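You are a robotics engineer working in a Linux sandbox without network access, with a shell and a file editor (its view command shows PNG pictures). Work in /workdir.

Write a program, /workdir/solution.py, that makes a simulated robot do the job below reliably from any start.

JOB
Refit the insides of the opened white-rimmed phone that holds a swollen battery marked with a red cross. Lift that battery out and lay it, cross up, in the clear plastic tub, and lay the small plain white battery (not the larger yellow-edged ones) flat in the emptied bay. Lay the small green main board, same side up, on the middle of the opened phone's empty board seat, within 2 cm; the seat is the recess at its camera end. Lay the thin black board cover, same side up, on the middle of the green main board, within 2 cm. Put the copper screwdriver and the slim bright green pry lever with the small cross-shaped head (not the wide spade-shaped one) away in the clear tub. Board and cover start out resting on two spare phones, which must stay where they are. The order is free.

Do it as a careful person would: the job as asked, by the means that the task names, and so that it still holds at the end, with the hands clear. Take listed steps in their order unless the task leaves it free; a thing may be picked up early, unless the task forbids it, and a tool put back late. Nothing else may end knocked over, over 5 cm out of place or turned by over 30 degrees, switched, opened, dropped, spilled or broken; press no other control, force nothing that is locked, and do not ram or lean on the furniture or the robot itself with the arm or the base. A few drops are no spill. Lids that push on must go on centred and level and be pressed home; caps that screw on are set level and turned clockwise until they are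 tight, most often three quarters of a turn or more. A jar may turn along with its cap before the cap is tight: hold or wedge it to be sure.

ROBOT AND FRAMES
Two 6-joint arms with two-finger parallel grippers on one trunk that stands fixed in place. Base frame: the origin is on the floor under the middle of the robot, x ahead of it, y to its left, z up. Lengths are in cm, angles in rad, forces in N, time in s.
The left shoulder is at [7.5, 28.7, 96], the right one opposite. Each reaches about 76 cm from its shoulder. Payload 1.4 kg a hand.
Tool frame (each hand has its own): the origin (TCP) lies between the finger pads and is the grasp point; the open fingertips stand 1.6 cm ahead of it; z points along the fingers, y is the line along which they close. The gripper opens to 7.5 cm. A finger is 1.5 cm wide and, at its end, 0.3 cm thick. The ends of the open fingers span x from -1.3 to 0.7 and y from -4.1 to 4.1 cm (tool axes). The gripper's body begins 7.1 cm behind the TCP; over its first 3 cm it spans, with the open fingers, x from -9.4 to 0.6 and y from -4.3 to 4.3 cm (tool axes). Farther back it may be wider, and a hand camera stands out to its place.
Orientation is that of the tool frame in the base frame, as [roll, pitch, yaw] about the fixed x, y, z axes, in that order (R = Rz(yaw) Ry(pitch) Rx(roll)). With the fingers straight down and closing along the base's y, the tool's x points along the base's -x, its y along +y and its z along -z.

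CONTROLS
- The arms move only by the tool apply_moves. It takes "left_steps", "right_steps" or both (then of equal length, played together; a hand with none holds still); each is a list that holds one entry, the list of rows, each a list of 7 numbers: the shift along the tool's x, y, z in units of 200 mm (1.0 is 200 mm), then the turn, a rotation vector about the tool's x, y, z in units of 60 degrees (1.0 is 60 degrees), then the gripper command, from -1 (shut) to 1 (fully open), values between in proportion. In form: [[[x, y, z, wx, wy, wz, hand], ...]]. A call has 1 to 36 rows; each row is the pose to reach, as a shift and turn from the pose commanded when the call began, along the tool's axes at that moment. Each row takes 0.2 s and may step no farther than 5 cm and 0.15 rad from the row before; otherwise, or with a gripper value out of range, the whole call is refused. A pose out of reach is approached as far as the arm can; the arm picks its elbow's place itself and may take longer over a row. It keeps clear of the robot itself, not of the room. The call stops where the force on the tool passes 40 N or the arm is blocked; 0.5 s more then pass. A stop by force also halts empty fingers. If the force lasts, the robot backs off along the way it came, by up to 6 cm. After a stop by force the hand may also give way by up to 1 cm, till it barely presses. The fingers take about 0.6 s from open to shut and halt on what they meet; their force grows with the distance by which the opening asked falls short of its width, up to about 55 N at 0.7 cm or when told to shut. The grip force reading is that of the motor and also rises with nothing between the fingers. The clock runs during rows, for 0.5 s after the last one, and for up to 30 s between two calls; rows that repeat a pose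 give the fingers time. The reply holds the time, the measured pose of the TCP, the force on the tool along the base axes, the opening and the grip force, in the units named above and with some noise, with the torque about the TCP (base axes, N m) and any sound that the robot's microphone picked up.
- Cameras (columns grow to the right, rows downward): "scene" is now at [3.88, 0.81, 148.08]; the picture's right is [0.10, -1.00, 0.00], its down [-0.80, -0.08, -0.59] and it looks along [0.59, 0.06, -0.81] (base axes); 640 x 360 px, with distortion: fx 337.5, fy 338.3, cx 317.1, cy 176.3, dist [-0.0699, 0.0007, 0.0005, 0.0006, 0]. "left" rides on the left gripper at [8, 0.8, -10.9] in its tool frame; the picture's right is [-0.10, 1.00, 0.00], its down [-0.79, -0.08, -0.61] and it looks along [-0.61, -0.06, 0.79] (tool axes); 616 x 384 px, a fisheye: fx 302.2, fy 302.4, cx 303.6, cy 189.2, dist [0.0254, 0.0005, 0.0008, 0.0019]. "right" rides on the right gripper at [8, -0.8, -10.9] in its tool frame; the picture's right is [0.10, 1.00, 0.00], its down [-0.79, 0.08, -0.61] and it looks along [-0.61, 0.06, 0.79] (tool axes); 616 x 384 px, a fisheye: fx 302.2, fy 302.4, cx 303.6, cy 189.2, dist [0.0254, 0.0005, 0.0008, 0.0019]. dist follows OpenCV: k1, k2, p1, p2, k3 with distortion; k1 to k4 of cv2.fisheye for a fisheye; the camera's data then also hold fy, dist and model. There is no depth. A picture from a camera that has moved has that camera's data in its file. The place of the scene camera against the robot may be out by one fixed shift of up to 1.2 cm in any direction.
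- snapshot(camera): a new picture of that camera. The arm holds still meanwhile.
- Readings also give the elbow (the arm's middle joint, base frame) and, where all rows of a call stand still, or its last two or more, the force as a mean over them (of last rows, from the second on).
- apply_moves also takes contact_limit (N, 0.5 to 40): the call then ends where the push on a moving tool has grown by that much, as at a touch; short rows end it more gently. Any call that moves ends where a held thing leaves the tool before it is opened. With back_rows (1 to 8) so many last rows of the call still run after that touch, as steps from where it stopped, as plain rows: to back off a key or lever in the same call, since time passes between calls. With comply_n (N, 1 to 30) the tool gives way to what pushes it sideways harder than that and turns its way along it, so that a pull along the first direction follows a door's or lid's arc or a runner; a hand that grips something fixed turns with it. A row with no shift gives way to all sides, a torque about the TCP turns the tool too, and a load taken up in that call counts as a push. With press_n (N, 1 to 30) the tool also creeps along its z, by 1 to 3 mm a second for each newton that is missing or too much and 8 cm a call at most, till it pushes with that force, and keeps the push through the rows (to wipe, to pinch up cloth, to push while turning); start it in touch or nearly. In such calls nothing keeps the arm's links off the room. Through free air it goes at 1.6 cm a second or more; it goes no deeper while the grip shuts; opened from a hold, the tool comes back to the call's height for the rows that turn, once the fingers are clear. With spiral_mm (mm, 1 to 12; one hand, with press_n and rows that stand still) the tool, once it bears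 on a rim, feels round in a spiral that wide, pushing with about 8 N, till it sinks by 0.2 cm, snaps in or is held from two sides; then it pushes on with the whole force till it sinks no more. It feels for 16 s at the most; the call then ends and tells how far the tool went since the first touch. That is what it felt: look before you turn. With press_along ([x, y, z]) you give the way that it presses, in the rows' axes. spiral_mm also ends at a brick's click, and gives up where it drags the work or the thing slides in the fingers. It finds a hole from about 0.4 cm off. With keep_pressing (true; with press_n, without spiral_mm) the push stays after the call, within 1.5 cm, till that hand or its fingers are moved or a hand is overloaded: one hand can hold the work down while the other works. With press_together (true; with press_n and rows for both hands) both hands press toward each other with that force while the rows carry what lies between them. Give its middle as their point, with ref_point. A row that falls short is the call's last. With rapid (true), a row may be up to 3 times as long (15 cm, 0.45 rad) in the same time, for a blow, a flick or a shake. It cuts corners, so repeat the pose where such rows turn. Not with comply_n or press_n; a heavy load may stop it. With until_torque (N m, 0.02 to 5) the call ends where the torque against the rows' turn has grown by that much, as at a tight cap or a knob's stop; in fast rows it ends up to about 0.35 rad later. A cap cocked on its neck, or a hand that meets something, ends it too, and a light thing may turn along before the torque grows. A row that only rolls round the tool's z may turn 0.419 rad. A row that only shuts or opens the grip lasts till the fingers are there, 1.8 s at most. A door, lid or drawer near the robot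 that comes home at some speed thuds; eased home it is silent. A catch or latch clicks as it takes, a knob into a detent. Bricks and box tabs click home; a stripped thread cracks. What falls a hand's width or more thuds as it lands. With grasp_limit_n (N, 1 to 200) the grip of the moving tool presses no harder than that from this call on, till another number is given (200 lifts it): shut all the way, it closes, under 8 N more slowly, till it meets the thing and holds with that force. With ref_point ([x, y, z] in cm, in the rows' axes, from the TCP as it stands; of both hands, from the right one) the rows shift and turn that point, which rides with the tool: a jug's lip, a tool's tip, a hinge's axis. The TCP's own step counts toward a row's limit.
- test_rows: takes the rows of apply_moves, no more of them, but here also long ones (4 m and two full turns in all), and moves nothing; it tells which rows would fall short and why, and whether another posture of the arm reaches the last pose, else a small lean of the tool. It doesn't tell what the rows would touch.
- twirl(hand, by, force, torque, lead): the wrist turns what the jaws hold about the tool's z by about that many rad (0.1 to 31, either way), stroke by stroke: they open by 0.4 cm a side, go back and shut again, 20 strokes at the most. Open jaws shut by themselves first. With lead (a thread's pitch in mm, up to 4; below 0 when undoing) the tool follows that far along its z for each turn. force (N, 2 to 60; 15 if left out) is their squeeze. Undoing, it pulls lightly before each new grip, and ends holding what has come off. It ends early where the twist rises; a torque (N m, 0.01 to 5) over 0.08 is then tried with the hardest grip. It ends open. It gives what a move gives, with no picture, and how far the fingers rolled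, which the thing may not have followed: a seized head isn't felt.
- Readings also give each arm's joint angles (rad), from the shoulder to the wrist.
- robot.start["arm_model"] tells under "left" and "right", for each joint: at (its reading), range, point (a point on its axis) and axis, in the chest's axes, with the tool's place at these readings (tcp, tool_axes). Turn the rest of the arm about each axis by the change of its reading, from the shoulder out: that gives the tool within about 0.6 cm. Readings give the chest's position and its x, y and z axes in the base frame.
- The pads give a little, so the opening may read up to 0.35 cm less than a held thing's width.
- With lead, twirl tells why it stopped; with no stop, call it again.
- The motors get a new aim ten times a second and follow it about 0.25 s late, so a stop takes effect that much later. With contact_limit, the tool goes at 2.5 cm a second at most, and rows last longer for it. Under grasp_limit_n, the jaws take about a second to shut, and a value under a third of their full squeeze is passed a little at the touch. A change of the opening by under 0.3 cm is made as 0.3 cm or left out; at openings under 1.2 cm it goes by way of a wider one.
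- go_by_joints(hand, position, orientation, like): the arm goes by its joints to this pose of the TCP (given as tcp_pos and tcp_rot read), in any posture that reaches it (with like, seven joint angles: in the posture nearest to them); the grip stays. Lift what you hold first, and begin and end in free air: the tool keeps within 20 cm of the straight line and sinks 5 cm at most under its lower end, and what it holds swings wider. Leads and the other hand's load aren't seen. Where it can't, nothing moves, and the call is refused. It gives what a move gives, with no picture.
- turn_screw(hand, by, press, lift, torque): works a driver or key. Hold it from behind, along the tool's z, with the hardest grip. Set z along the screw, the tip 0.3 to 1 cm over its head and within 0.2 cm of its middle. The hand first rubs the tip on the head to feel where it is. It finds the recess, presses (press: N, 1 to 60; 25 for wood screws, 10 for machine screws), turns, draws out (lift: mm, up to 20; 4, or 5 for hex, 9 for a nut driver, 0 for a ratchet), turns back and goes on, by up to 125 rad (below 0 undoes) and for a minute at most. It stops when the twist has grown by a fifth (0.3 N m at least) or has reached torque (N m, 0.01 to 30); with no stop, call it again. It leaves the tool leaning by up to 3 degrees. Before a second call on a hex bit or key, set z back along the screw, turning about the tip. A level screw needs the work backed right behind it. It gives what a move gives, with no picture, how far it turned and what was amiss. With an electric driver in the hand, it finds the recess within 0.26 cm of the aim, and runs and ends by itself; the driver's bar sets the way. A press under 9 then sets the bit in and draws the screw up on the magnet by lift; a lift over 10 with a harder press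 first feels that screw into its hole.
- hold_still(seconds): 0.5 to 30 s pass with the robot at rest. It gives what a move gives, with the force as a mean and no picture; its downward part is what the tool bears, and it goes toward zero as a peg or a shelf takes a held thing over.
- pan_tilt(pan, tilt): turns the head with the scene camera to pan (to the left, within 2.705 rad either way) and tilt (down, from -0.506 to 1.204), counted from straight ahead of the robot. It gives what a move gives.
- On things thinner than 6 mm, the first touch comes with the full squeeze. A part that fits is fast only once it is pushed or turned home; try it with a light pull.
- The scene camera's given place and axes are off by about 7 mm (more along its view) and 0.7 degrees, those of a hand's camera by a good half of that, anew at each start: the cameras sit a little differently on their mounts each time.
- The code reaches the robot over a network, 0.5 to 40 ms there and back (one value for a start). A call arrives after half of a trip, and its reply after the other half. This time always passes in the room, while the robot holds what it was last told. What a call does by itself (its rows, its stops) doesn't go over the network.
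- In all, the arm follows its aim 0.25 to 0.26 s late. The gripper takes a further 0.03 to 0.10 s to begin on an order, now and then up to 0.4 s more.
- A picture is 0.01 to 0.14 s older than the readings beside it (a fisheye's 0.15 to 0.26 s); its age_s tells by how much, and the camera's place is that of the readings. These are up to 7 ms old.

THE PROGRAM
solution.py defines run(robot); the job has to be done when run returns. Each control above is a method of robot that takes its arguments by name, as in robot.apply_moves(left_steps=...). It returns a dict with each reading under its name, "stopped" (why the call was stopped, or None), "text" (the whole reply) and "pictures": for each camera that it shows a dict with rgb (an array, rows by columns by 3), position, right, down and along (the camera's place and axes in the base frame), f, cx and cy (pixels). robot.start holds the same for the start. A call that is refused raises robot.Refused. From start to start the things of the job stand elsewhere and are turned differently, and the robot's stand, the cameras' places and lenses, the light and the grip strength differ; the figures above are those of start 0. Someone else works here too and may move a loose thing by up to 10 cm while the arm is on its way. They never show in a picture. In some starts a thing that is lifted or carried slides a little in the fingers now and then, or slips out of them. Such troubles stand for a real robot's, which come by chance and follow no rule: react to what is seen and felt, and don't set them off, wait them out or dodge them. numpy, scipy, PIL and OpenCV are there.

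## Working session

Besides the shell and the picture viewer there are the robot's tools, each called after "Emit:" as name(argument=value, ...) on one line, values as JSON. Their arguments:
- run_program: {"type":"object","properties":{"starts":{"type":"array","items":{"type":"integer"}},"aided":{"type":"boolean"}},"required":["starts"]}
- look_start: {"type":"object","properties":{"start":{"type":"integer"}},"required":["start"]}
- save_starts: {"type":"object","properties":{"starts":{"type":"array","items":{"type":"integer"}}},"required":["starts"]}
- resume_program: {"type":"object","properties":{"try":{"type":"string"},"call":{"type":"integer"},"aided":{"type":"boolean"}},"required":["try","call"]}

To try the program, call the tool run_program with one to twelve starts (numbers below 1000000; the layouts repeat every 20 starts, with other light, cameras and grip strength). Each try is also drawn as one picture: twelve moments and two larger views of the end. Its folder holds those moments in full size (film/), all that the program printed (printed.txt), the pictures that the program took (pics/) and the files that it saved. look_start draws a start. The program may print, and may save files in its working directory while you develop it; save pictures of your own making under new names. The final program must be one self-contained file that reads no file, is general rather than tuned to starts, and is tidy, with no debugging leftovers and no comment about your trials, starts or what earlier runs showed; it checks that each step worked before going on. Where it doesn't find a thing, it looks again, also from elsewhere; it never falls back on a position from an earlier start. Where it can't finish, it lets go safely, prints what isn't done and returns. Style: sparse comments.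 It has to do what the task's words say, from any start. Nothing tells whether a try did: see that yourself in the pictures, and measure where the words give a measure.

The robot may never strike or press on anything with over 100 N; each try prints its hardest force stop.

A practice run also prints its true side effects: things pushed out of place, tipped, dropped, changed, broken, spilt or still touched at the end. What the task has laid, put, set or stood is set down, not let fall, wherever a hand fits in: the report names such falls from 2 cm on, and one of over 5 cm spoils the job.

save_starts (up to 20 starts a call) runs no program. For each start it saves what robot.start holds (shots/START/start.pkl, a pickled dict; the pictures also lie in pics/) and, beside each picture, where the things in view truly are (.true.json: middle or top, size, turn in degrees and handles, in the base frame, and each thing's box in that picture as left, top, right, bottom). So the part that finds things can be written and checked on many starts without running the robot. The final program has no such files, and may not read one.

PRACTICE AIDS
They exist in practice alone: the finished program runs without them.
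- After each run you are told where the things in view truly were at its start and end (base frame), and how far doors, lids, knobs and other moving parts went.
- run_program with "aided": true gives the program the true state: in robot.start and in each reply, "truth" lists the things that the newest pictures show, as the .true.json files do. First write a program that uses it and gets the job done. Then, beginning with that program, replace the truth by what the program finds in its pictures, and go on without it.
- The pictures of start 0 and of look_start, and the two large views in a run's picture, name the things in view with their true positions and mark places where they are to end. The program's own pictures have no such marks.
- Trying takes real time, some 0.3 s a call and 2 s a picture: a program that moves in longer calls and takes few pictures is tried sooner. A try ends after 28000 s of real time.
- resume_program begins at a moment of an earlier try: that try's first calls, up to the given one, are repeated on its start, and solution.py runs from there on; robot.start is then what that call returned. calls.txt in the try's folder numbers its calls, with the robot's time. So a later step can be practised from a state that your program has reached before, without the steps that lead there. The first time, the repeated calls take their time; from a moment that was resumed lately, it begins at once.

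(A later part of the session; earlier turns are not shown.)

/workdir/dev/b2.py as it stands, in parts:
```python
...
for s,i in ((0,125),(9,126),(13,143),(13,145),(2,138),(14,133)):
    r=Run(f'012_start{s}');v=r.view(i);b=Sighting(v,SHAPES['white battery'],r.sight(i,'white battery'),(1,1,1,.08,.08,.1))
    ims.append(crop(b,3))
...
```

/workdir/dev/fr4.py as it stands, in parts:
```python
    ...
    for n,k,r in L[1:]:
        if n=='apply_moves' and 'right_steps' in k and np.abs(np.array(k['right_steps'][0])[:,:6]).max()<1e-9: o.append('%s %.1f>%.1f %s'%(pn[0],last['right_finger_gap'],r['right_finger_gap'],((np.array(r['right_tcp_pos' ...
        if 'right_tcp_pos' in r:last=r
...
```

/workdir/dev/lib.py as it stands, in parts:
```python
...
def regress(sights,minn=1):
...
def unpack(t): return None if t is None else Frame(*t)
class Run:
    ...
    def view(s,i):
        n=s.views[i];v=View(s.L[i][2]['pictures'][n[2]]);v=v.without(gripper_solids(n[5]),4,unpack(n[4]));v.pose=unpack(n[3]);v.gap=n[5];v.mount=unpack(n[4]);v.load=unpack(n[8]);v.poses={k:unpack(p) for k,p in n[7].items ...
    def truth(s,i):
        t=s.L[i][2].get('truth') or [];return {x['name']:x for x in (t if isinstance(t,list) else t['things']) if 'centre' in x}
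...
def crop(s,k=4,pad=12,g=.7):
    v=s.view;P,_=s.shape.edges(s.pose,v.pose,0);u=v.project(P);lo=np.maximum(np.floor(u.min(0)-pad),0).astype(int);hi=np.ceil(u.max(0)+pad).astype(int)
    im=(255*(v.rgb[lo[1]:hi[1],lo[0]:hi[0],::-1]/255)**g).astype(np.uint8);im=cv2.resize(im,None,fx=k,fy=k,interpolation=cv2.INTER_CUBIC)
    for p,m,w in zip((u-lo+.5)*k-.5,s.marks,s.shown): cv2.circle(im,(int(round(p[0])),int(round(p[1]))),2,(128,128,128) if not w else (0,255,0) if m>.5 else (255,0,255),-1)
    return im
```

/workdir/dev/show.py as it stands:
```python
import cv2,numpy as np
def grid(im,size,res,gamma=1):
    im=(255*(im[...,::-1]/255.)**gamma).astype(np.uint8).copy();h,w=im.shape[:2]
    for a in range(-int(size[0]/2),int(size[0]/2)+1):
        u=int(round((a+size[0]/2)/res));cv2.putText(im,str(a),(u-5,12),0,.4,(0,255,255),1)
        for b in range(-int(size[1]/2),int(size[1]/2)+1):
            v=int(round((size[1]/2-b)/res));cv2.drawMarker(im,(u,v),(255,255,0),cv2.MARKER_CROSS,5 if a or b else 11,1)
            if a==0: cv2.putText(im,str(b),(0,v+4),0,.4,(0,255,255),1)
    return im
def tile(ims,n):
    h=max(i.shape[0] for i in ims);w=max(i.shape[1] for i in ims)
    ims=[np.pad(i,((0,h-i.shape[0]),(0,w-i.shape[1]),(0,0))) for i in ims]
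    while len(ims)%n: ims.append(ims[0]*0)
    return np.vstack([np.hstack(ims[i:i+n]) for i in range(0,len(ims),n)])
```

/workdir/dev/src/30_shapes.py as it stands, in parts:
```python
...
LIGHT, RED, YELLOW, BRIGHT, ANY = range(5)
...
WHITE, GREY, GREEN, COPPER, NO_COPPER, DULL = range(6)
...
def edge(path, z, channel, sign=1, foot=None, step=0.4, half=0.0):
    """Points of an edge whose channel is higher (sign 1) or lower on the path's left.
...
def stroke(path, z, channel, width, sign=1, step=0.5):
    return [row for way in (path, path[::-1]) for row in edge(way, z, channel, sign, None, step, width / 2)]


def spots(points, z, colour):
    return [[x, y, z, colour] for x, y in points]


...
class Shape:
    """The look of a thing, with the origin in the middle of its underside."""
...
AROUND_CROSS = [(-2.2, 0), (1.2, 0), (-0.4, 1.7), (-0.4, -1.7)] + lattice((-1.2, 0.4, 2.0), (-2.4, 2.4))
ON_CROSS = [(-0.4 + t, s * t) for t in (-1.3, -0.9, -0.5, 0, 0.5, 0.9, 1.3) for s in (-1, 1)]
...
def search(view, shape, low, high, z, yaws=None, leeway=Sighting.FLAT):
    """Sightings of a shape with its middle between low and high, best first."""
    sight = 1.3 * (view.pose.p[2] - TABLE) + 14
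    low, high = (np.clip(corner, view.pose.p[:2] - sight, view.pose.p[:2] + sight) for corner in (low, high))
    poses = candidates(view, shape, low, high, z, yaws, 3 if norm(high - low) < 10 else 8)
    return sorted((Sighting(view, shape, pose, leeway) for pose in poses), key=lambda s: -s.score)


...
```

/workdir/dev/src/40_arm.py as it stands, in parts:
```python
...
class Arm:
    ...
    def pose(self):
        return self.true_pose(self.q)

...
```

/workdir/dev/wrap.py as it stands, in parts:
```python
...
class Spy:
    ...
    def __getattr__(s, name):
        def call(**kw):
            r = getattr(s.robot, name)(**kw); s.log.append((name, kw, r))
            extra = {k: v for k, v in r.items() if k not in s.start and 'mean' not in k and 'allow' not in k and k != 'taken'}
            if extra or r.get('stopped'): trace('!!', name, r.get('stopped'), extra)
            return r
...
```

View /tmp/a.png

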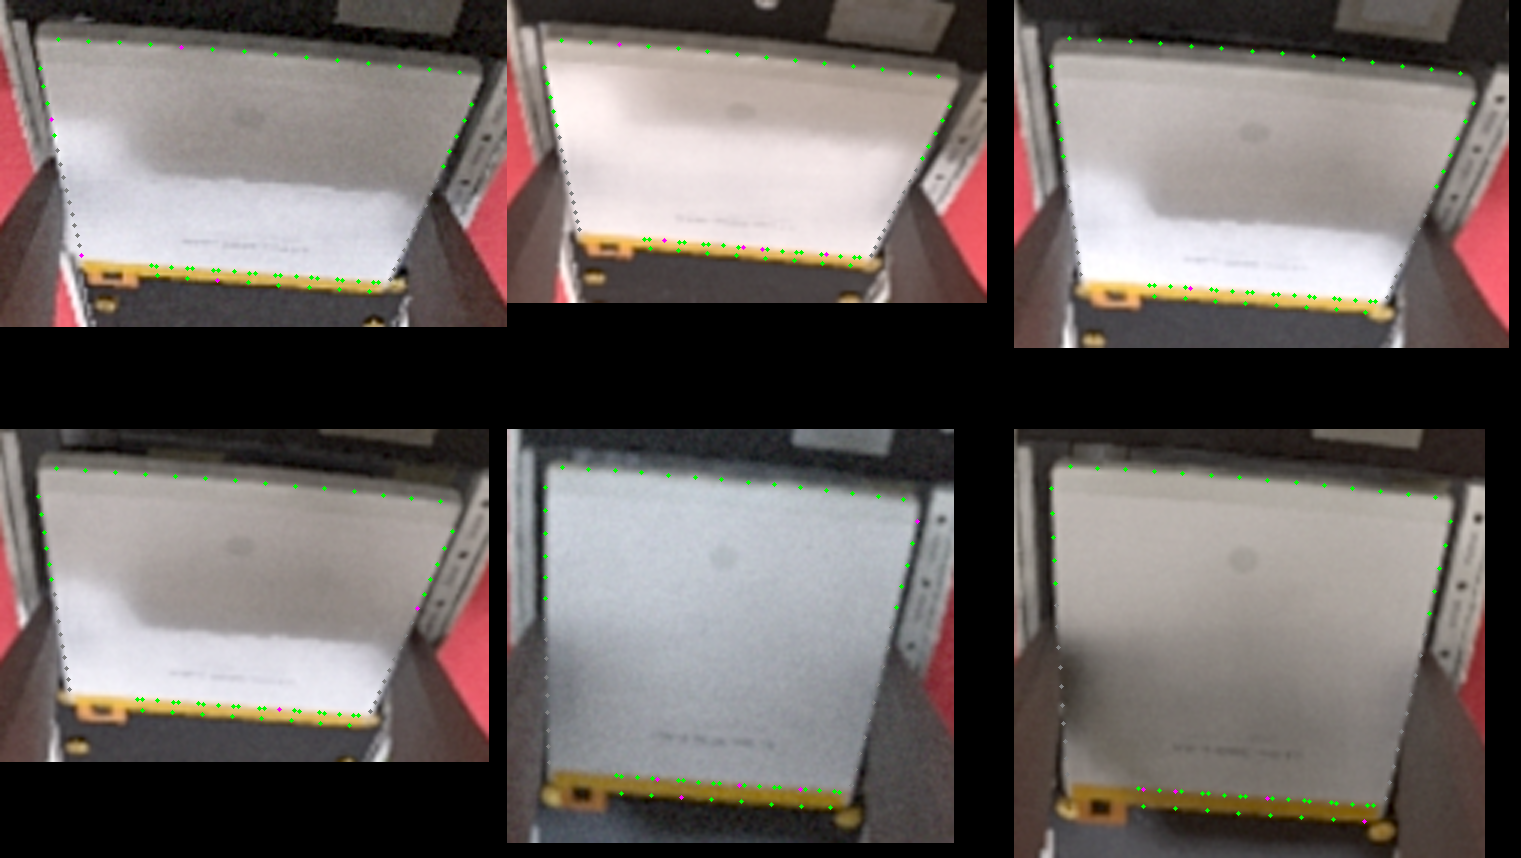

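```bash
cd /workdir; echo == 3; awk '/===== screw/{f=1} /===== swol/{f=0} f' runs/012_start3/out.txt | grep -v ' view ' | grep -v 'see tub' | cut -c1-140 | head -60; echo == 2; grep -n -B9 -A6 '!!' runs/012_start2/out.txt | grep -v ' view ' | cut -c1-170; echo == 9;  grep -B5 -A1 '!!' runs/012_start9/out.txt | grep -v ' view ' | cut -c1-170
```

```text
== 3
[18] ===== screwdriver
[18] ===== pry lever
[18]   plan pry lever right 1.43 lean -0.0 width 0.7 tub [0.  3.6 1.7] 0.0
[20]     see pry lever near score 0.71 seen 1.0 [ 43.99 -14.53  76.37] yaw -90.63 tilt 0.0 true [43.0, -14.0, 76.2] [76.0, 76.5]
[22]     see pry lever near score 0.69 seen 0.96 [ 44.   -14.48  76.37] yaw -90.35 tilt 0.0 true [43.0, -14.0, 76.2] [76.0, 76.5]
[22]    hover [-0.17 -0.23 -0.11 -0.09  0.08  0.05]
[23]     lower 0.4 [ 0.06 -0.05  0.2  -0.11  0.03  0.02]
[24]     lower 1.0 [-0.11 -0.12  0.25 -0.11  0.03  0.25]
[25]     see pry lever near score 0.69 seen 0.96 [ 44.01 -14.48  76.3 ] yaw -90.3 tilt 0.0 true [43.0, -14.0, 76.2] [76.0, 76.5]
[25]    touch [ 0.05 -0.11  0.14 -0.09  0.08  0.05] tip [ 44.12 -14.13  76.16]
[27]    gripped 0.6
[29]    lifted 0.6
[30]     see pry lever held score 0.44 seen 0.29 [ 43.49 -15.75  77.25] yaw -90.37 tilt 3.9 true [42.4, -14.2, 77.2] [76.9, 77.5]
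[33]     see pry lever held score 0.65 seen 0.4 [ 55.57 -18.31  81.01] yaw 89.55 tilt 2.13 true [54.6, -17.6, 81.2] [80.7, 81.7]
[35]     see pry lever held score 0.69 seen 0.4 [ 55.23 -16.88  80.86] yaw 89.92 tilt 2.39 true [54.2, -16.1, 81.1] [80.7, 81.5]
[38]     see pry lever held score 0.72 seen 0.4 [ 55.26 -16.58  78.85] yaw 89.89 tilt 1.19 true [54.3, -15.7, 79.1] [78.8, 79.4]
[38]    hover [-0.12 -0.15  0.34 -0.39 -1.12 -0.64]
[39]     lower 0.4 [-0.04  0.21  0.    0.34  0.2  -0.01]
[40]     lower 1.0 [-0.14  0.19  0.26  0.46  0.19 -0.12]
[41]     lower 1.6 [-0.01  0.2   0.71  0.86  0.14  0.3 ]
[42]     lower 2.2 [-0.07  0.27  0.75  0.86  0.15  0.13]
[43]     see pry lever held score 0.73 seen 0.4 [ 55.75 -16.65  77.11] yaw 89.29 tilt 1.72 true [54.7, -15.9, 77.4] [77.0, 77.9]
[43]    touch [-0.07  0.3   0.58  0.   -1.72  1.16] tip [ 55.75 -16.97  77.12]
[48]     see pry lever near score 0.77 seen 1.0 [ 55.79 -16.72  77.32] yaw 88.71 tilt 0.0 true [54.8, -15.9, 77.3] [77.0, 77.5]
== 2
65-[57]     see pry lever held score 0.58 seen 0.45 [ 42.03 -26.29  80.64] yaw 102.12 tilt 0.32 true [41.2, -26.2, 81.2] [80.9, 81.4]
66-[57]     see tub near score 0.59 seen 0.69 [ 45.75 -25.9   76.  ] yaw 101.54 tilt 0.0 true [44.9, -26.0, 78.0] [76.0, 80.0]
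68-[59]     see pry lever held score 0.52 seen 0.45 [ 42.3  -26.55  79.23] yaw 101.76 tilt 0.78 true [41.4, -26.5, 79.8] [79.5, 80.0]
69-[59]     see tub near score 0.6 seen 0.62 [ 45.76 -25.91  76.  ] yaw 101.6 tilt 0.0 true [44.9, -26.0, 78.0] [76.0, 80.0]
70-[59]    hover [ 0.07 -0.09 -0.05  0.09 -0.77 -0.16]
71-[60]     lower 0.4 [ 0.04 -0.04  0.31  0.33 -0.17 -0.05]
72-[61]     lower 1.0 [ 0.03 -0.04  0.45  0.22 -0.16 -0.05]
73:[62] !! apply_moves stopped in row 5 (right hand): the force on the tool passed its limit at 40 N (the readings are from after the stop); the commanded pose is now the
74-[62] TROUBLE pry lever the right arm stopped short: stopped in row 5 (right hand): the force on the tool passed its limit at 40 N (the readings are from after the stop
75:[63] !! apply_moves None {'stops so far': '1, the hardest at 40 N'}
76-[63]     lower 0.4 [-0.04 -0.14  0.12 -0.28  0.24  0.06]
77:[64] !! apply_moves None {'stops so far': '1, the hardest at 40 N'}
78-[64]     lower 1.0 [ 0.11 -0.53  0.21 -1.27 -0.54  0.01]
79:[65] !! apply_moves None {'stops so far': '1, the hardest at 40 N'}
80:[66] !! apply_moves None {'stops so far': '1, the hardest at 40 N'}
81:[67] !! apply_moves None {'stops so far': '1, the hardest at 40 N'}
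82:[68] !! go_by_joints None {'stops so far': '1, the hardest at 40 N'}
83:[69] !! apply_moves None {'stops so far': '1, the hardest at 40 N'}
85-[70]     see pry lever near score 0.67 seen 1.0 [ 42.3  -25.81  75.96] yaw 96.18 tilt 0.0 true [40.9, -26.4, 77.6] [77.2, 78.0]
86-[70] ===== swollen battery
87-[70]   plan swollen battery right 0.48 lean -0.0 width 5.8 tub [0.  0.  1.7] 0.0
88:[71] !! apply_moves None {'stops so far': '1, the hardest at 40 N'}
90-[72]     see swollen battery near score 0.7 seen 1.0 [39.82  0.01 76.34] yaw 0.96 tilt 0.0 true [39.3, -0.1, 76.8] [76.3, 77.2]
91:[73] !! apply_moves None {'stops so far': '1, the hardest at 40 N'}
93-[74]     see swollen battery near score 0.72 seen 1.0 [39.82 -0.01 76.32] yaw 0.77 tilt 0.0 true [39.3, -0.1, 76.8] [76.3, 77.2]
94-[74]    hover [-0.19  0.08 -0.28 -0.08  0.17  0.17]
95:[75] !! apply_moves None {'stops so far': '1, the hardest at 40 N'}
96-[75]     lower 0.4 [-0.19 -0.04 -0.43 -0.1   0.16 -0.  ]
97:[76] !! apply_moves None {'stops so far': '1, the hardest at 40 N'}
98-[76]     lower 1.0 [-0.19 -0.07 -0.39  0.02  0.22  0.05]
99:[77] !! apply_moves None {'stops so far': '1, the hardest at 40 N'}
100-[77]     lower 1.6 [-0.18 -0.06 -0.33  0.01  0.22  0.05]
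102-[78]     see swollen battery near score 0.67 seen 1.0 [39.83 -0.02 76.29] yaw 0.56 tilt 0.0 true [39.3, -0.1, 76.8] [76.3, 77.2]
103-[78]    touch [-0.19 -0.   -0.44 -0.05  0.28 -0.12] tip [39.42 -0.02 76.73]
104:[79] !! apply_moves None {'stops so far': '1, the hardest at 40 N'}
105:[80] !! apply_moves None {'stops so far': '1, the hardest at 40 N'}
106-[80]    gripped 5.72
107:[81] !! apply_moves None {'stops so far': '1, the hardest at 40 N'}
108:[82] !! apply_moves None {'stops so far': '1, the hardest at 40 N'}
109-[82]    lifted 5.72
111-[83]     see swollen battery held score 0.61 seen 0.87 [39.4  -0.28 77.21] yaw 2.11 tilt 2.86 true [38.9, -0.4, 77.6] [77.1, 78.1]
112:[84] !! apply_moves None {'stops so far': '1, the hardest at 40 N'}
114-[85]     see swollen battery held score 0.59 seen 0.87 [ 45.66 -25.7   80.32] yaw 101.48 tilt 0.28 true [44.9, -25.6, 80.8] [80.2, 81.4]
115-[85]     see tub near score 0.46 seen 0.53 [ 45.67 -25.88  76.  ] yaw 101.66 tilt 0.0 true [45.0, -26.0, 78.0] [76.0, 80.0]
116:[86] !! apply_moves None {'stops so far': '1, the hardest at 40 N'}
118-[87]     see swollen battery held score 0.62 seen 0.87 [ 45.81 -25.73  79.09] yaw 101.39 tilt 0.56 true [45.0, -25.6, 79.6] [79.0, 80.2]
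119-[87]     see tub near score 0.38 seen 0.39 [ 45.66 -25.83  76.  ] yaw 101.36 tilt 0.0 true [45.0, -26.0, 78.0] [76.0, 80.0]
120-[87]    hover [-0.08  0.17  0.12  0.38  0.42 -0.04]
121:[88] !! apply_moves None {'stops so far': '1, the hardest at 40 N'}
122-[88]     lower 0.4 [-0.09  0.16 -0.01  0.47 -0.02 -0.16]
123:[89] !! apply_moves None {'stops so far': '1, the hardest at 40 N'}
124-[89]     lower 1.0 [ 0.09  0.23  0.06  0.58 -0.14  0.18]
126-[90]     see swollen battery held score 0.63 seen 0.87 [ 46.   -25.84  77.69] yaw 101.75 tilt 0.93 true [45.1, -25.8, 78.4] [77.7, 79.0]
127-[90]     see tub near score 0.38 seen 0.39 [ 45.71 -25.85  76.  ] yaw 101.28 tilt 0.0 true [45.0, -26.0, 78.0] [76.0, 80.0]
128-[90]    touch [ 0.04  0.28  0.01  0.89  0.27 -0.47] tip [ 46.06 -26.21  78.06]
129:[91] !! apply_moves None {'stops so far': '1, the hardest at 40 N'}
130:[92] !! apply_moves None {'stops so far': '1, the hardest at 40 N'}
131:[93] !! apply_moves None {'stops so far': '1, the hardest at 40 N'}
132:[94] !! apply_moves None {'stops so far': '1, the hardest at 40 N'}
134-[95]     see tub near score 0.43 seen 0.55 [ 45.92 -25.94  76.  ] yaw 101.93 tilt 0.0 true [45.0, -26.0, 78.0] [76.0, 80.0]
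135-[95]     see swollen battery near score 0.62 seen 1.0 [ 45.85 -25.87  77.58] yaw 101.34 tilt 0.0 true [45.0, -25.9, 78.3] [77.5, 79.0]
136-[95] ===== white battery
137-[95]    off [ -9.74 -36.17  -0.35] 149.89 0.0
138-[95]   plan white battery right 3.73 lean -0.0 width 5.8 None [41.65 -9.88 76.  ] 2.36
139:[96] !! apply_moves None {'stops so far': '1, the hardest at 40 N'}
141-[97]     see white battery near score 0.78 seen 1.0 [ 30.24 -36.11  75.83] yaw 149.99 tilt 0.0 true [29.2, -36.1, 76.2] [76.0, 76.4]
142-[97]     see white battery wide score 0.78 seen 1.0 [ 30.24 -36.11  75.83] yaw 149.99 tilt 0.0 true [29.2, -36.1, 76.2] [76.0, 76.4]
143:[98] !! apply_moves None {'stops so far': '1, the hardest at 40 N'}
145-[99]     see white battery near score 0.74 seen 1.0 [ 30.25 -36.14  75.9 ] yaw 150.18 tilt 0.0 true [29.2, -36.1, 76.2] [76.0, 76.4]
146-[99]    hover [-0.17 -0.   -0.05 -0.14 -0.09  0.15]
147:[100] !! apply_moves None {'stops so far': '1, the hardest at 40 N'}
148-[100]     lower 0.4 [-0.15 -0.   -0.07 -0.11 -0.15  0.15]
149:[101] !! apply_moves None {'stops so far': '1, the hardest at 40 N'}
150-[101]     lower 1.0 [-0.16  0.01 -0.02  0.   -0.15  0.15]
152-[102]     see white battery near score 0.76 seen 1.0 [ 30.26 -36.17  75.88] yaw 150.3 tilt 0.0 true [29.2, -36.1, 76.2] [76.0, 76.4]
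153-[102]    touch [-0.13 -0.   -0.09 -0.04 -0.12  0.26] tip [ 29.85 -35.93  75.97]
154:[103] !! apply_moves None {'stops so far': '1, the hardest at 40 N'}
155:[104] !! apply_moves None {'stops so far': '1, the hardest at 40 N'}
156-[104]    gripped 5.76
157:[105] !! apply_moves None {'stops so far': '1, the hardest at 40 N'}
158:[106] !! apply_moves None {'stops so far': '1, the hardest at 40 N'}
159-[106]    lifted 5.74
161-[107]     see white battery held score 0.81 seen 0.79 [ 30.14 -36.12  77.35] yaw 150.39 tilt 1.27 true [29.1, -36.1, 77.5] [77.3, 77.8]
162:[108] !! apply_moves None {'stops so far': '1, the hardest at 40 N'}
164-[109]     see white battery held score 0.62 seen 0.78 [ 41.8  -10.16  80.89] yaw 135.09 tilt 0.49 true [40.8, -10.1, 81.1] [80.8, 81.4]
165:[110] !! apply_moves None {'stops so far': '1, the hardest at 40 N'}
167-[111]     see white battery held score 0.57 seen 0.78 [41.82 -9.94 77.61] yaw 135.82 tilt 1.62 true [40.8, -10.0, 77.8] [77.5, 78.1]
168-[111]    hover [-0.16 -0.08 -0.11 -1.48  0.64 -0.68]
169:[112] !! apply_moves None {'stops so far': '1, the hardest at 40 N'}
170-[112]     lower 0.4 [-0.02  0.03 -0.12 -0.35  0.14 -0.1 ]
171:[113] !! apply_moves None {'stops so far': '1, the hardest at 40 N'}
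172-[113]     lower 1.0 [-0.02  0.02 -0.08 -0.35  0.14 -0.1 ]
174-[114]     see white battery held score 0.64 seen 0.79 [41.59 -9.91 76.14] yaw 134.22 tilt 2.68 true [40.7, -9.9, 76.3] [76.0, 76.7]
175-[114]    touch [ 0.02  0.05 -0.15  2.5  -0.95  0.91] tip [41.29 -9.6  76.23]
176:[115] !! apply_moves None {'stops so far': '1, the hardest at 40 N'}
177:[116] !! apply_moves None {'stops so far': '1, the hardest at 40 N'}
178:[117] !! apply_moves None {'stops so far': '1, the hardest at 40 N'}
179:[118] !! apply_moves None {'stops so far': '1, the hardest at 40 N'}
181-[119]     see white battery near score 0.75 seen 1.0 [ 41.4  -10.03  76.03] yaw 134.33 tilt 0.0 true [40.5, -10.0, 76.2] [76.0, 76.4]
182-[119]    off [  1.6  -10.03  -0.32] 134.19 0.0
183-[119]   plan white battery right 0.44 lean -0.0 width 5.8 phone [-1.87 -0.12  0.35] 0.0
184:[120] !! apply_moves None {'stops so far': '1, the hardest at 40 N'}
185:[121] !! apply_moves None {'stops so far': '1, the hardest at 40 N'}
187-[122]     see white battery near score 0.75 seen 1.0 [41.23 -9.93 75.79] yaw 134.81 tilt 0.0 true [40.5, -10.0, 76.2] [76.0, 76.4]
188-[122]     see white battery wide score 0.75 seen 1.0 [41.23 -9.94 75.81] yaw 134.89 tilt 0.0 true [40.5, -10.0, 76.2] [76.0, 76.4]
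189:[123] !! apply_moves None {'stops so far': '1, the hardest at 40 N'}
191-[124]     see white battery near score 0.7 seen 1.0 [41.2  -9.93 75.85] yaw 134.71 tilt 0.0 true [40.5, -10.0, 76.2] [76.0, 76.4]
192-[124]    hover [-0.05  0.07  0.05  0.1  -0.03 -0.02]
193:[125] !! apply_moves None {'stops so far': '1, the hardest at 40 N'}
194-[125]     lower 0.4 [ 0.06 -0.04 -0.19 -0.07 -0.01  0.15]
195:[126] !! apply_moves None {'stops so far': '1, the hardest at 40 N'}
196-[126]     lower 1.0 [-0.07 -0.   -0.14 -0.07 -0.02 -0.02]
198-[127]     see white battery near score 0.67 seen 1.0 [41.16 -9.91 75.8 ] yaw 134.97 tilt 0.0 true [40.5, -10.0, 76.2] [76.0, 76.4]
199-[127]    touch [-0.02  0.02 -0.27 -0.03 -0.11  0.25] tip [ 41.58 -10.31  76.08]
200:[128] !! apply_moves None {'stops so far': '1, the hardest at 40 N'}
201:[129] !! apply_moves None {'stops so far': '1, the hardest at 40 N'}
202-[129]    gripped 5.74
203:[130] !! apply_moves None {'stops so far': '1, the hardest at 40 N'}
204:[131] !! apply_moves None {'stops so far': '1, the hardest at 40 N'}
205-[131]    lifted 5.74
207-[132]     see white battery held score 0.68 seen 0.81 [ 40.93 -10.25  76.86] yaw 134.89 tilt 1.67 true [40.1, -10.3, 77.1] [76.8, 77.3]
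208:[133] !! apply_moves None {'stops so far': '1, the hardest at 40 N'}
210-[134]     see white battery held score 0.68 seen 0.81 [39.91 -0.35 78.68] yaw -0.19 tilt 0.83 true [39.3, -0.5, 79.0] [78.6, 79.3]
211-[134]     see phone near score 0.64 seen 0.58 [41.66  0.32 76.  ] yaw 0.48 tilt 0.0 true [40.9, 0.2, 76.4] [76.0, 76.7]
212:[135] !! apply_moves None {'stops so far': '1, the hardest at 40 N'}
214-[136]     see white battery held score 0.72 seen 0.81 [39.95  0.09 77.4 ] yaw 0.76 tilt 0.52 true [39.3, 0.0, 77.8] [77.5, 78.1]
215-[136]     see phone near score 0.67 seen 0.6 [41.65  0.31 76.  ] yaw 0.58 tilt 0.0 true [40.9, 0.2, 76.4] [76.0, 76.7]
216-[136]    hover [-0.16  0.08  0.15  0.52  0.01 -0.17]
217:[137] !! apply_moves None {'stops so far': '1, the hardest at 40 N'}
219-[138]     see white battery held score 0.85 seen 0.8 [39.74  0.15 76.78] yaw 0.52 tilt 1.08 true [39.1, 0.1, 77.1] [76.8, 77.4]
220-[138]     see phone near score 0.7 seen 0.46 [41.65  0.3  76.  ] yaw 0.53 tilt 0.0 true [40.9, 0.2, 76.4] [76.0, 76.7]
221-[138]    hover [ 0.04  0.01 -0.13  0.13 -1.08  0.02]
222:[139] !! apply_moves None {'stops so far': '1, the hardest at 40 N'}
223:[140] !! apply_moves None {'stops so far': '1, the hardest at 40 N'}
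224:[141] !! apply_moves None {'stops so far': '1, the hardest at 40 N'}
225:[142] !! apply_moves None {'stops so far': '1, the hardest at 40 N'}
227-[143]     see phone near score 0.83 seen 1.0 [41.67  0.32 76.  ] yaw 0.55 tilt 0.0 true [40.9, 0.2, 76.4] [76.0, 76.7]
228-[143]     see white battery near score 0.65 seen 1.0 [39.54  0.19 76.41] yaw 0.23 tilt 0.0 true [39.1, 0.1, 76.6] [76.3, 76.8]
229-[143]    off [-0.26  0.01  0.06] -0.33 0.0
230-[143]   plan white battery right 0.48 lean -0.0 width 5.8 phone [-1.87 -0.12  0.35] 0.0
231:[144] !! apply_moves None {'stops so far': '1, the hardest at 40 N'}
233-[145]     see white battery near score 0.66 seen 1.0 [39.58  0.21 76.35] yaw 0.55 tilt 0.0 true [39.1, 0.1, 76.6] [76.3, 76.8]
234-[145]     see white battery wide score 0.67 seen 1.0 [39.58  0.21 76.36] yaw 0.51 tilt 0.0 true [39.1, 0.1, 76.6] [76.3, 76.8]
235:[146] !! apply_moves None {'stops so far': '1, the hardest at 40 N'}
236:[147] !! apply_moves None {'stops so far': '1, the hardest at 40 N'}
237:[148] !! apply_moves None {'stops so far': '1, the hardest at 40 N'}
239-[149]     see white battery near score 0.68 seen 1.0 [39.59  0.17 76.34] yaw 0.21 tilt 0.0 true [39.1, 0.1, 76.6] [76.3, 76.8]
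240-[149]    hover [-0.   -0.08  0.02 -0.17  0.04 -0.34]
241:[150] !! apply_moves None {'stops so far': '1, the hardest at 40 N'}
242-[150]     lower 0.4 [-0.03 -0.06 -0.3  -0.06  0.16  0.  ]
243:[151] !! apply_moves None {'stops so far': '1, the hardest at 40 N'}
244-[151]     lower 1.0 [-0.02 -0.08 -0.26 -0.06  0.16  0.  ]
< truncated lines 179-271 >
...[212]     see board cover near score 0.71 seen 1.0 [36.65 14.06 77.07] yaw 0.05 tilt 0.0 true [36.0, 14.0, 77.1] [77.0, 77.2]
355-[212]    hover [-0.11 -0.07  0.15 -0.12  0.04 -0.15]
356:[213] !! apply_moves None {'stops so far': '1, the hardest at 40 N'}
357-[213]     lower 0.4 [ 0.07 -0.17  0.05 -0.14 -0.48 -0.15]
358:[214] !! apply_moves None {'stops so far': '1, the hardest at 40 N'}
359-[214]     lower 1.0 [ 0.07 -0.16  0.08 -0.14 -0.48 -0.15]
361-[215]     see board cover near score 0.72 seen 0.96 [36.73 14.05 76.94] yaw 0.05 tilt 0.0 true [36.0, 14.0, 77.1] [77.0, 77.2]
362-[215]    touch [ 0.13 -0.14 -0.15 -0.05 -0.46 -0.14] tip [36.   14.19 77.09]
363:[216] !! apply_moves None {'stops so far': '1, the hardest at 40 N'}
364:[217] !! apply_moves None {'stops so far': '1, the hardest at 40 N'}
365-[217]    gripped 6.9
366:[218] !! apply_moves None {'stops so far': '1, the hardest at 40 N'}
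367:[219] !! apply_moves None {'stops so far': '1, the hardest at 40 N'}
368-[219]    lifted 6.9
370-[220]     see board cover held score 0.69 seen 0.9 [36.44 14.39 77.55] yaw 0.04 tilt 0.84 true [35.7, 14.3, 77.8] [77.6, 77.9]
371:[221] !! apply_moves None {'stops so far': '1, the hardest at 40 N'}
373-[222]     see board cover held score 0.75 seen 0.9 [44.97  1.81 78.43] yaw 3.07 tilt 0.66 true [44.2, 1.7, 78.7] [78.6, 78.8]
374-[222]     see phone near score 0.57 seen 0.27 [40.45  1.05 76.  ] yaw 2.54 tilt 0.0 true [39.7, 1.0, 76.4] [76.0, 76.7]
375:[223] !! apply_moves None {'stops so far': '1, the hardest at 40 N'}
377-[224]     see board cover held score 0.72 seen 0.9 [45.01  1.55 77.58] yaw 2.85 tilt 0.29 true [44.2, 1.5, 77.8] [77.7, 77.9]
378-[224]     see phone near score 0.6 seen 0.24 [40.5   1.07 76.  ] yaw 2.51 tilt 0.0 true [39.7, 1.0, 76.4] [76.0, 76.7]
379-[224]    hover [-0.11 -0.27  0.13 -0.29 -0.02 -0.34]
380:[225] !! apply_moves None {'stops so far': '1, the hardest at 40 N'}
381:[226] !! apply_moves None {'stops so far': '1, the hardest at 40 N'}
382:[227] !! apply_moves None {'stops so far': '1, the hardest at 40 N'}
383:[228] !! apply_moves None {'stops so far': '1, the hardest at 40 N'}
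384:[229] !! apply_moves None {'stops so far': '1, the hardest at 40 N'}
385:[230] !! apply_moves None {'stops so far': '1, the hardest at 40 N'}
386:[231] !! apply_moves None {'stops so far': '1, the hardest at 40 N'}
387:[232] !! apply_moves None {'stops so far': '1, the hardest at 40 N'}
388:[233] !! apply_moves None {'stops so far': '1, the hardest at 40 N'}
390-[234]     see board cover held score 0.76 seen 0.9 [44.85  1.29 76.56] yaw 2.34 tilt 0.19 true [44.1, 1.2, 76.8] [76.7, 76.9]
391-[234]     see phone near score 0.6 seen 0.24 [40.41  1.04 76.  ] yaw 2.29 tilt 0.0 true [39.7, 1.0, 76.4] [76.0, 76.7]
392-[234]    hover [-0.02 -0.07  0.14 -0.07  0.17 -0.05]
393:[235] !! apply_moves None {'stops so far': '1, the hardest at 40 N'}
394:[236] !! apply_moves None {'stops so far': '1, the hardest at 40 N'}
395:[237] !! apply_moves None {'stops so far': '1, the hardest at 40 N'}
396:[238] !! apply_moves None {'stops so far': '1, the hardest at 40 N'}
398-[239]     see phone near score 0.69 seen 0.65 [40.46  1.16 76.  ] yaw 3.32 tilt 0.0 true [39.8, 1.1, 76.4] [76.0, 76.7]
399-[239]     see board cover near score 0.7 seen 1.0 [44.91  1.43 76.3 ] yaw 3.23 tilt 0.0 true [44.1, 1.3, 76.6] [76.5, 76.7]
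400-[239]    off [-0.13  0.19  0.12]
401:[240] !! apply_moves None {'stops so far': '1, the hardest at 40 N'}
402:[241] !! go_by_joints None {'stops so far': '1, the hardest at 40 N'}
403-[242] cpu 29.95
== 9
[489]     see white battery near score 0.01 seen 1.0 [57.6  34.63 75.48] yaw -6.81 tilt 0.0 true [61.3, 32.4, 77.8] [76.7, 78.8]
[489]     see white battery wide score 0.6 seen 0.91 [62.74 31.87 76.19] yaw 42.72 tilt 0.0 true [61.3, 32.4, 77.8] [76.7, 78.8]
[489]     see white battery near score 0.03 seen 1.0 [57.64 33.06 76.74] yaw -6.17 tilt 0.0 true [61.3, 32.4, 77.8] [76.7, 78.8]
[489]     see white battery wide score 0.51 seen 0.91 [62.61 31.97 76.23] yaw 42.58 tilt 0.0 true [61.3, 32.4, 77.8] [76.7, 78.8]
[489] TROUBLE white battery the white battery is nowhere to be seen
[490] !! apply_moves stopped in row 1 (left hand): the force on the tool passed its limit at 40 N (the readings are from after the stop); the commanded pose is now the me
[491] !! apply_moves None {'stops so far': '1, the hardest at 40 N'}
[492] !! go_by_joints None {'stops so far': '1, the hardest at 40 N'}
[492] ===== main board
[492]    off [-11.59 -11.22   0.68]
[492]   plan main board left 3.27 lean 29.0 width 5.0 phone [4.42 0.   0.32] 3.14
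[493] !! apply_moves None {'stops so far': '1, the hardest at 40 N'}
[494]     see main board near score 0.1 seen 1.0 [55.27 25.48 77.35] yaw 152.54 tilt 0.0 true [59.4, 29.7, 77.0] [76.2, 77.9]
[494]     see main board wide score 0.3 seen 1.0 [56.21 20.15 77.15] yaw 179.38 tilt 0.0 true [59.4, 29.7, 77.0] [76.2, 77.9]
[494] TROUBLE main board the main board is not where it was
[495] !! apply_moves None {'stops so far': '1, the hardest at 40 N'}
[496] !! apply_moves None {'stops so far': '1, the hardest at 40 N'}
[497]     see main board near score 0.1 seen 1.0 [56.21 23.36 76.76] yaw 141.12 tilt 0.0 true [59.4, 29.7, 77.0] [76.2, 77.9]
[497]     see main board wide score 0.26 seen 0.99 [56.07 21.55 77.1 ] yaw 4.48 tilt 0.0 true [59.4, 29.7, 77.0] [76.2, 77.9]
[497]     see main board near score 0.11 seen 1.0 [55.75 25.12 76.76] yaw 149.48 tilt 0.0 true [59.4, 29.7, 77.0] [76.2, 77.9]
[497]     see main board wide score 0.27 seen 0.99 [56.01 21.58 77.2 ] yaw 4.39 tilt 0.0 true [59.4, 29.7, 77.0] [76.2, 77.9]
[498] !! apply_moves None {'stops so far': '1, the hardest at 40 N'}
[499] !! go_by_joints None {'stops so far': '1, the hardest at 40 N'}
[501] !! apply_moves None {'stops so far': '1, the hardest at 40 N'}
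[502]     see main board near score 0.1 seen 1.0 [57.96 24.77 76.74] yaw 157.71 tilt 0.0 true [59.4, 29.7, 77.0] [76.2, 77.9]
[502]     see main board wide score 0.28 seen 0.95 [58.88 18.72 76.09] yaw -88.08 tilt 0.0 true [59.4, 29.7, 77.0] [76.2, 77.9]
[502]     see main board near score 0.1 seen 1.0 [57.89 24.76 77.3 ] yaw 157.7 tilt 0.0 true [59.4, 29.7, 77.0] [76.2, 77.9]
[502]     see main board wide score 0.24 seen 1.0 [59.62 24.87 77.14] yaw 94.11 tilt 0.0 true [59.4, 29.7, 77.0] [76.2, 77.9]
[503] !! apply_moves None {'stops so far': '1, the hardest at 40 N'}
[504]     see main board near score 0.09 seen 1.0 [56.7  20.5  75.96] yaw 154.34 tilt 0.0 true [59.4, 29.7, 77.0] [76.2, 77.9]
[504]     see main board wide score 0.25 seen 1.0 [57.6  21.51 75.68] yaw 93.84 tilt 0.0 true [59.4, 29.7, 77.0] [76.2, 77.9]
[504]     see main board near score 0.11 seen 1.0 [56.01 20.85 76.95] yaw 143.5 tilt 0.0 true [59.4, 29.7, 77.0] [76.2, 77.9]
[504]     see main board wide score 0.27 seen 1.0 [56.3  25.49 77.09] yaw -178.1 tilt 0.0 true [59.4, 29.7, 77.0] [76.2, 77.9]
[505] !! apply_moves None {'stops so far': '1, the hardest at 40 N'}
[506] !! go_by_joints None {'stops so far': '1, the hardest at 40 N'}
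[507] !! apply_moves None {'stops so far': '1, the hardest at 40 N'}
[508]     see main board near score 0.08 seen 1.0 [ 46.99 -11.4   76.16] yaw 148.75 tilt 0.0 true [59.4, 29.7, 77.0] [76.2, 77.9]
[508]     see main board wide score 0.22 seen 1.0 [ 49.11 -19.88  75.58] yaw -18.24 tilt 0.0 true [59.4, 29.7, 77.0] [76.2, 77.9]
[508]     see main board near score 0.15 seen 1.0 [ 49.58 -10.32  76.4 ] yaw 162.9 tilt 0.0 true [59.4, 29.7, 77.0] [76.2, 77.9]
[508]     see main board wide score 0.24 seen 1.0 [ 48.57 -17.57  76.48] yaw -154.37 tilt 0.0 true [59.4, 29.7, 77.0] [76.2, 77.9]
[509] !! apply_moves None {'stops so far': '1, the hardest at 40 N'}
[510] !! go_by_joints None {'stops so far': '1, the hardest at 40 N'}
[511] !! apply_moves None {'stops so far': '1, the hardest at 40 N'}
[512]     see main board near score 0.14 seen 1.0 [56.99 25.99 76.04] yaw 141.99 tilt 0.0 true [59.4, 29.7, 77.0] [76.2, 77.9]
[512]     see main board wide score 0.31 seen 1.0 [56.08 21.78 77.31] yaw 2.96 tilt 0.0 true [59.4, 29.7, 77.0] [76.2, 77.9]
[512]     see main board near score 0.12 seen 1.0 [56.62 26.21 77.04] yaw 142.77 tilt 0.0 true [59.4, 29.7, 77.0] [76.2, 77.9]
[512]     see main board wide score 0.32 seen 1.0 [56.07 21.77 77.31] yaw 3.12 tilt 0.0 true [59.4, 29.7, 77.0] [76.2, 77.9]
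[513] !! apply_moves None {'stops so far': '1, the hardest at 40 N'}
[514] !! go_by_joints None {'stops so far': '1, the hardest at 40 N'}
[515] !! apply_moves None {'stops so far': '1, the hardest at 40 N'}
[516]     see main board near score 0.06 seen 1.0 [ 40.85 -30.5   76.06] yaw 146.83 tilt 0.0 true [59.4, 29.7, 77.0] [76.2, 77.9]
[516]     see main board wide score 0.14 seen 1.0 [ 46.43 -29.5   76.11] yaw -178.69 tilt 0.0 true [59.4, 29.7, 77.0] [76.2, 77.9]
[516]     see main board near score 0.06 seen 1.0 [ 38.35 -28.31  77.3 ] yaw 143.73 tilt 0.0 true [59.4, 29.7, 77.0] [76.2, 77.9]
[516]     see main board wide score 0.14 seen 1.0 [ 49.27 -30.02  77.55] yaw 3.51 tilt 0.0 true [59.4, 29.7, 77.0] [76.2, 77.9]
[517] !! apply_moves None {'stops so far': '1, the hardest at 40 N'}
[518]     see main board near score 0.02 seen 1.0 [ 40.27 -12.32  75.99] yaw 151.39 tilt 0.0 true [59.4, 29.7, 77.0] [76.2, 77.9]
[518]     see main board wide score 0.25 seen 0.94 [ 48.33 -16.41  75.94] yaw 29.29 tilt 0.0 true [59.4, 29.7, 77.0] [76.2, 77.9]
[518]     see main board near score 0.02 seen 1.0 [ 39.75 -12.47  77.31] yaw 151.97 tilt 0.0 true [59.4, 29.7, 77.0] [76.2, 77.9]
[518]     see main board wide score 0.24 seen 1.0 [ 49.42 -14.31  77.73] yaw 163.65 tilt 0.0 true [59.4, 29.7, 77.0] [76.2, 77.9]
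[519] !! apply_moves None {'stops so far': '1, the hardest at 40 N'}
[520]     see main board near score 0.0 seen 1.0 [39.9   1.94 75.79] yaw 139.96 tilt 0.0 true [59.4, 29.7, 77.0] [76.2, 77.9]
[520]     see main board wide score 0.11 seen 0.38 [49.07 -8.61 76.07] yaw -68.57 tilt 0.0 true [59.4, 29.7, 77.0] [76.2, 77.9]
[520]     see main board near score 0.0 seen 1.0 [38.24  1.23 77.19] yaw 140.44 tilt 0.0 true [59.4, 29.7, 77.0] [76.2, 77.9]
[520]     see main board wide score 0.13 seen 0.38 [48.36 -8.15 76.86] yaw -70.24 tilt 0.0 true [59.4, 29.7, 77.0] [76.2, 77.9]
[521] !! apply_moves None {'stops so far': '1, the hardest at 40 N'}
[522] !! go_by_joints None {'stops so far': '1, the hardest at 40 N'}
[523] !! apply_moves None {'stops so far': '1, the hardest at 40 N'}
[524]     see main board near score 0.07 seen 1.0 [41.35 20.06 76.24] yaw 144.85 tilt 0.0 true [59.4, 29.7, 77.0] [76.2, 77.9]
[524]     see main board wide score 0.31 seen 0.96 [42.82 21.7  75.75] yaw -176.21 tilt 0.0 true [59.4, 29.7, 77.0] [76.2, 77.9]
[524]     see main board near score 0.05 seen 1.0 [41.47 19.61 76.48] yaw 152.93 tilt 0.0 true [59.4, 29.7, 77.0] [76.2, 77.9]
[524]     see main board wide score 0.36 seen 0.96 [42.22 21.62 76.93] yaw -85.05 tilt 0.0 true [59.4, 29.7, 77.0] [76.2, 77.9]
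[525] !! apply_moves None {'stops so far': '1, the hardest at 40 N'}
[526]     see main board near score 0.0 seen 1.0 [40.05 33.32 75.93] yaw 154.5 tilt 0.0 true [59.4, 29.7, 77.0] [76.2, 77.9]
[526]     see main board wide score 0.33 seen 0.99 [41.56 26.65 75.29] yaw 94.95 tilt 0.0 true [59.4, 29.7, 77.0] [76.2, 77.9]
[526]     see main board near score 0.0 seen 1.0 [40.04 33.66 77.03] yaw 139.89 tilt 0.0 true [59.4, 29.7, 77.0] [76.2, 77.9]
[526]     see main board wide score 0.32 seen 0.99 [42.13 23.78 76.78] yaw -83.9 tilt 0.0 true [59.4, 29.7, 77.0] [76.2, 77.9]
[527] !! apply_moves None {'stops so far': '1, the hardest at 40 N'}
[528] !! go_by_joints None {'stops so far': '1, the hardest at 40 N'}
[529] !! apply_moves None {'stops so far': '1, the hardest at 40 N'}
[530]     see main board near score 0.09 seen 1.0 [ 56.16 -30.57  76.1 ] yaw 139.59 tilt 0.0 true [59.4, 29.7, 77.0] [76.2, 77.9]
[530]     see main board wide score 0.18 seen 0.91 [ 50.37 -19.96  75.79] yaw -112.99 tilt 0.0 true [59.4, 29.7, 77.0] [76.2, 77.9]
[530]     see main board near score 0.09 seen 1.0 [ 56.84 -29.39  76.84] yaw 151.87 tilt 0.0 true [59.4, 29.7, 77.0] [76.2, 77.9]
[530]     see main board wide score 0.14 seen 1.0 [ 57.65 -30.44  77.52] yaw -96.29 tilt 0.0 true [59.4, 29.7, 77.0] [76.2, 77.9]
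[531] !! apply_moves None {'stops so far': '1, the hardest at 40 N'}
[532]     see main board near score 0.12 seen 1.0 [ 56.02 -14.22  76.42] yaw 158.26 tilt 0.0 true [59.4, 29.7, 77.0] [76.2, 77.9]
[532]     see main board wide score 0.19 seen 1.0 [ 54.94 -20.57  75.32] yaw 71.88 tilt 0.0 true [59.4, 29.7, 77.0] [76.2, 77.9]
[532]     see main board near score 0.15 seen 1.0 [ 56.02 -12.19  77.2 ] yaw 161.0 tilt 0.0 true [59.4, 29.7, 77.0] [76.2, 77.9]
[532]     see main board wide score 0.19 seen 1.0 [ 55.42 -18.89  75.46] yaw 72.11 tilt 0.0 true [59.4, 29.7, 77.0] [76.2, 77.9]
[533] !! apply_moves None {'stops so far': '1, the hardest at 40 N'}
[534]     see main board near score 0.0 seen 1.0 [55.11  1.   75.91] yaw 155.17 tilt 0.0 true [59.4, 29.7, 77.0] [76.2, 77.9]
[534]     see main board wide score 0.1 seen 1.0 [57.37 -8.69 76.1 ] yaw -1.36 tilt 0.0 true [59.4, 29.7, 77.0] [76.2, 77.9]
[534]     see main board near score 0.0 seen 1.0 [57.65  2.03 76.7 ] yaw 139.14 tilt 0.0 true [59.4, 29.7, 77.0] [76.2, 77.9]
[534]     see main board wide score 0.15 seen 1.0 [57.01 -8.64 76.98] yaw 87.89 tilt 0.0 true [59.4, 29.7, 77.0] [76.2, 77.9]
[535] !! apply_moves None {'stops so far': '1, the hardest at 40 N'}
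[536] !! go_by_joints None {'stops so far': '1, the hardest at 40 N'}
[537] !! apply_moves None {'stops so far': '1, the hardest at 40 N'}
[538]     see main board near score 0.08 seen 1.0 [56.   20.18 76.56] yaw 147.37 tilt 0.0 true [59.4, 29.7, 77.0] [76.2, 77.9]
[538]     see main board wide score 0.28 seen 0.97 [56.24 25.48 77.15] yaw -176.21 tilt 0.0 true [59.4, 29.7, 77.0] [76.2, 77.9]
[538]     see main board near score 0.08 seen 1.0 [55.76 20.11 77.24] yaw 143.32 tilt 0.0 true [59.4, 29.7, 77.0] [76.2, 77.9]
[538]     see main board wide score 0.29 seen 0.97 [56.24 25.48 77.15] yaw -176.34 tilt 0.0 true [59.4, 29.7, 77.0] [76.2, 77.9]
[539] !! apply_moves None {'stops so far': '1, the hardest at 40 N'}
[540]     see main board near score 0.02 seen 1.0 [57.37 33.33 75.8 ] yaw 139.79 tilt 0.0 true [59.4, 29.7, 77.0] [76.2, 77.9]
[540]     see main board wide score 0.23 seen 1.0 [56.42 25.54 76.75] yaw -176.24 tilt 0.0 true [59.4, 29.7, 77.0] [76.2, 77.9]
[540]     see main board near score 0.04 seen 1.0 [57.27 33.16 76.86] yaw 135.05 tilt 0.0 true [59.4, 29.7, 77.0] [76.2, 77.9]
[540]     see main board wide score 0.23 seen 1.0 [56.28 25.69 77.13] yaw -176.23 tilt 0.0 true [59.4, 29.7, 77.0] [76.2, 77.9]
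[540] TROUBLE main board the main board is nowhere to be seen
[541] !! apply_moves None {'stops so far': '1, the hardest at 40 N'}
[541] ===== board cover
[542] !! go_by_joints None {'stops so far': '1, the hardest at 40 N'}
[543] cpu 98.98
```

```bash
cd /workdir/dev; cat > b3.py <<'E'
from lib import *
r=Run('012_start2')
for i in range(len(r.L)-1,0,-1):
    T=r.truth(i)
    if T:break
for k,t in T.items():
    if any(w in k for w in ('batt','opened','tub','frame','screwd','lever')):print(k,t['centre'],t.get('foot_top_z'),t.get('yaw'))
E
python b3.py; grep ' off ' ../runs/012_start2/out.txt
```

```text
parts tub [45.0, -26.0, 78.0] [76.0, 80.0] 102.0
pry lever [41.0, -26.5, 77.6] [77.2, 78.0] -174.0
swollen battery [45.0, -25.9, 78.3] [77.5, 79.0] 10.0
spare battery [37.9, 0.8, 76.6] [76.3, 76.8] -87.0
small phone frame [46.6, -25.5, 77.1] [76.4, 77.8] -168.0
[95]    off [ -9.74 -36.17  -0.35] 149.89 0.0
[119]    off [  1.6  -10.03  -0.32] 134.19 0.0
[143]    off [-0.26  0.01  0.06] -0.33 0.0
[172]    off [-0.17  0.04 -0.01] -0.11 0.0
[172]    off [4.92 9.28 0.68]
[204]    off [ 0.17 -0.19 -0.14]
[204]    off [-8.4  13.02  0.82]
[239]    off [-0.13  0.19  0.12]
```

```bash
cd /workdir/dev; cat ed.py; sed -i "s/and k != 'taken'}/and k != 'taken' and 'stop' not in k}/; s/trace('!!', name, r.get('stopped'), extra)/trace('!!', name, str(r.get('stopped'))[:70], extra)/" wrap.py
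cat > b4.py <<'E'
from lib import *
r=Run('012_start2')
for i in range(58,65):
    n,kw,rep=r.L[i]
    if n=='apply_moves':print(i,rep['right_tcp_pos'],rep['right_contact_force'],len(kw['right_steps'][0]))
RUNS=[f'012_start{s}' for s in (0,2,3,5,9,12,13,14)]
def battery_edges(top,foot,w):
    y,band=2.9,2.79
    return (edge([(band, y), (w, y)], top, LIGHT, foot=foot)+ edge([(w, -y), (band, -y)], top, LIGHT, foot=foot)
            + edge([(band, -1.8), (band, y)], top, LIGHT)+ stroke([(band + 0.22, -1.8), (band + 0.22, y)], top, YELLOW, 0.44, step=0.6))
sh=Shape((6.5,5.8,.4),battery_edges(.4,.05,-3.24)+edge([(-3.24, 2.9), (-3.24, -2.9)], 0.4, LIGHT, foot=0.05)+edge([(-3.22, 2.9), (-3.22, -2.9)], 0.4, LIGHT),spots(AROUND_CROSS + ON_CROSS, 0.4, WHITE))
S=[];ims=[]
for n in RUNS:
    r=Run(n)
    for _,i,name,p,score,tag in r.sights:
        if name!='white battery' or i not in r.views or tag!='near' or score<.55:continue
        t=r.truth(i).get('spare battery')
        if not t or t['foot_top_z'][1]>76.45:continue
        v=r.view(i);p=unpack(p);s=search(v,sh,p.p[:2]-1,p.p[:2]+1,76,(p.yaw,p.yaw))[0];S.append(s)
print(len(S),np.array([s.score for s in S]))
regress(S)
k=sorted(S,key=lambda s:s.view.pose.p[2])
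cv2.imwrite('/tmp/a.png',tile([crop(s,3) for s in (k[0],k[2],k[5],k[9],k[14],k[20])],3))
E
python b4.py
```

```text
class Ed:
    def __init__(s,p):
        import glob;s.p=glob.glob('/workdir/dev/src/'+p+'*')[0];s.s=open(s.p).read()
    def __call__(s,a,b):
        assert s.s.count(a)==1,(a,s.s.count(a));s.s=s.s.replace(a,b);open(s.p,'w').write(s.s)
    def between(s,a,b,new):
        assert s.s.count(a)==1,(a,s.s.count(a));i=s.s.index(a);j=s.s.index(b,i+len(a)) if b else len(s.s);s.s=s.s[:i]+new+s.s[j:];open(s.p,'w').write(s.s)
58 [41.55, -26.55, 81.19] [-0.1, 0.5, 1.9] 5
60 [41.53, -26.56, 79.34] [0.6, -0.3, 1.4] 7
61 [41.53, -26.57, 79.2] [-0.8, 0.5, 4.8] 4
62 [41.32, -26.4, 79.06] [-0.9, -0.9, 1.1] 5
63 [41.46, -26.4, 78.95] [-0.7, -0.2, 2.5] 4
64 [41.78, -26.2, 78.87] [-1.1, -0.7, 9.0] 5
45 [0.84 0.8  0.66 0.7  0.7  0.61 0.68 0.71 0.73 0.68 0.78 0.69 0.71 0.69 0.65 0.67 0.64 0.59 0.43 0.82 0.71 0.78 0.67 0.63 0.71 0.72 0.75 0.6  0.67 0.63 0.66 0.58 0.72 0.71 0.61 0.55 0.69 0.61 0.48
 0.76 0.75 0.71 0.73 0.64 0.62]
  c0+1(-0.23 2.90 0.40)n(0.0 1.0): d-0.01 z-0.01 f+0.00 s0.9 | c0+1(-0.22 -2.90 0.40)n(0.0 -1.0): d+0.02 z-0.10 f+0.00 s0.9 | c0+1(2.79 0.55 0.40)n(1.0 0.0): d-0.02 z+0.01 f+0.00 s0.9
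  c2+1(3.01 0.55 0.40)n(1.0 0.0): d-0.05 z+0.03 f+0.00 s0.8 | c2+1(3.01 0.55 0.40)n(-1.0 0.0): d-0.00 z+0.01 f+0.00 s0.8 | c0+1(-3.24 -0.00 0.40)n(-1.0 0.0): d-0.13 z+0.07 f-0.06 s0.7
  c0+1(-3.22 -0.00 0.40)n(-1.0 0.0): d-0.01 z-0.04 f+0.00 s0.9
```

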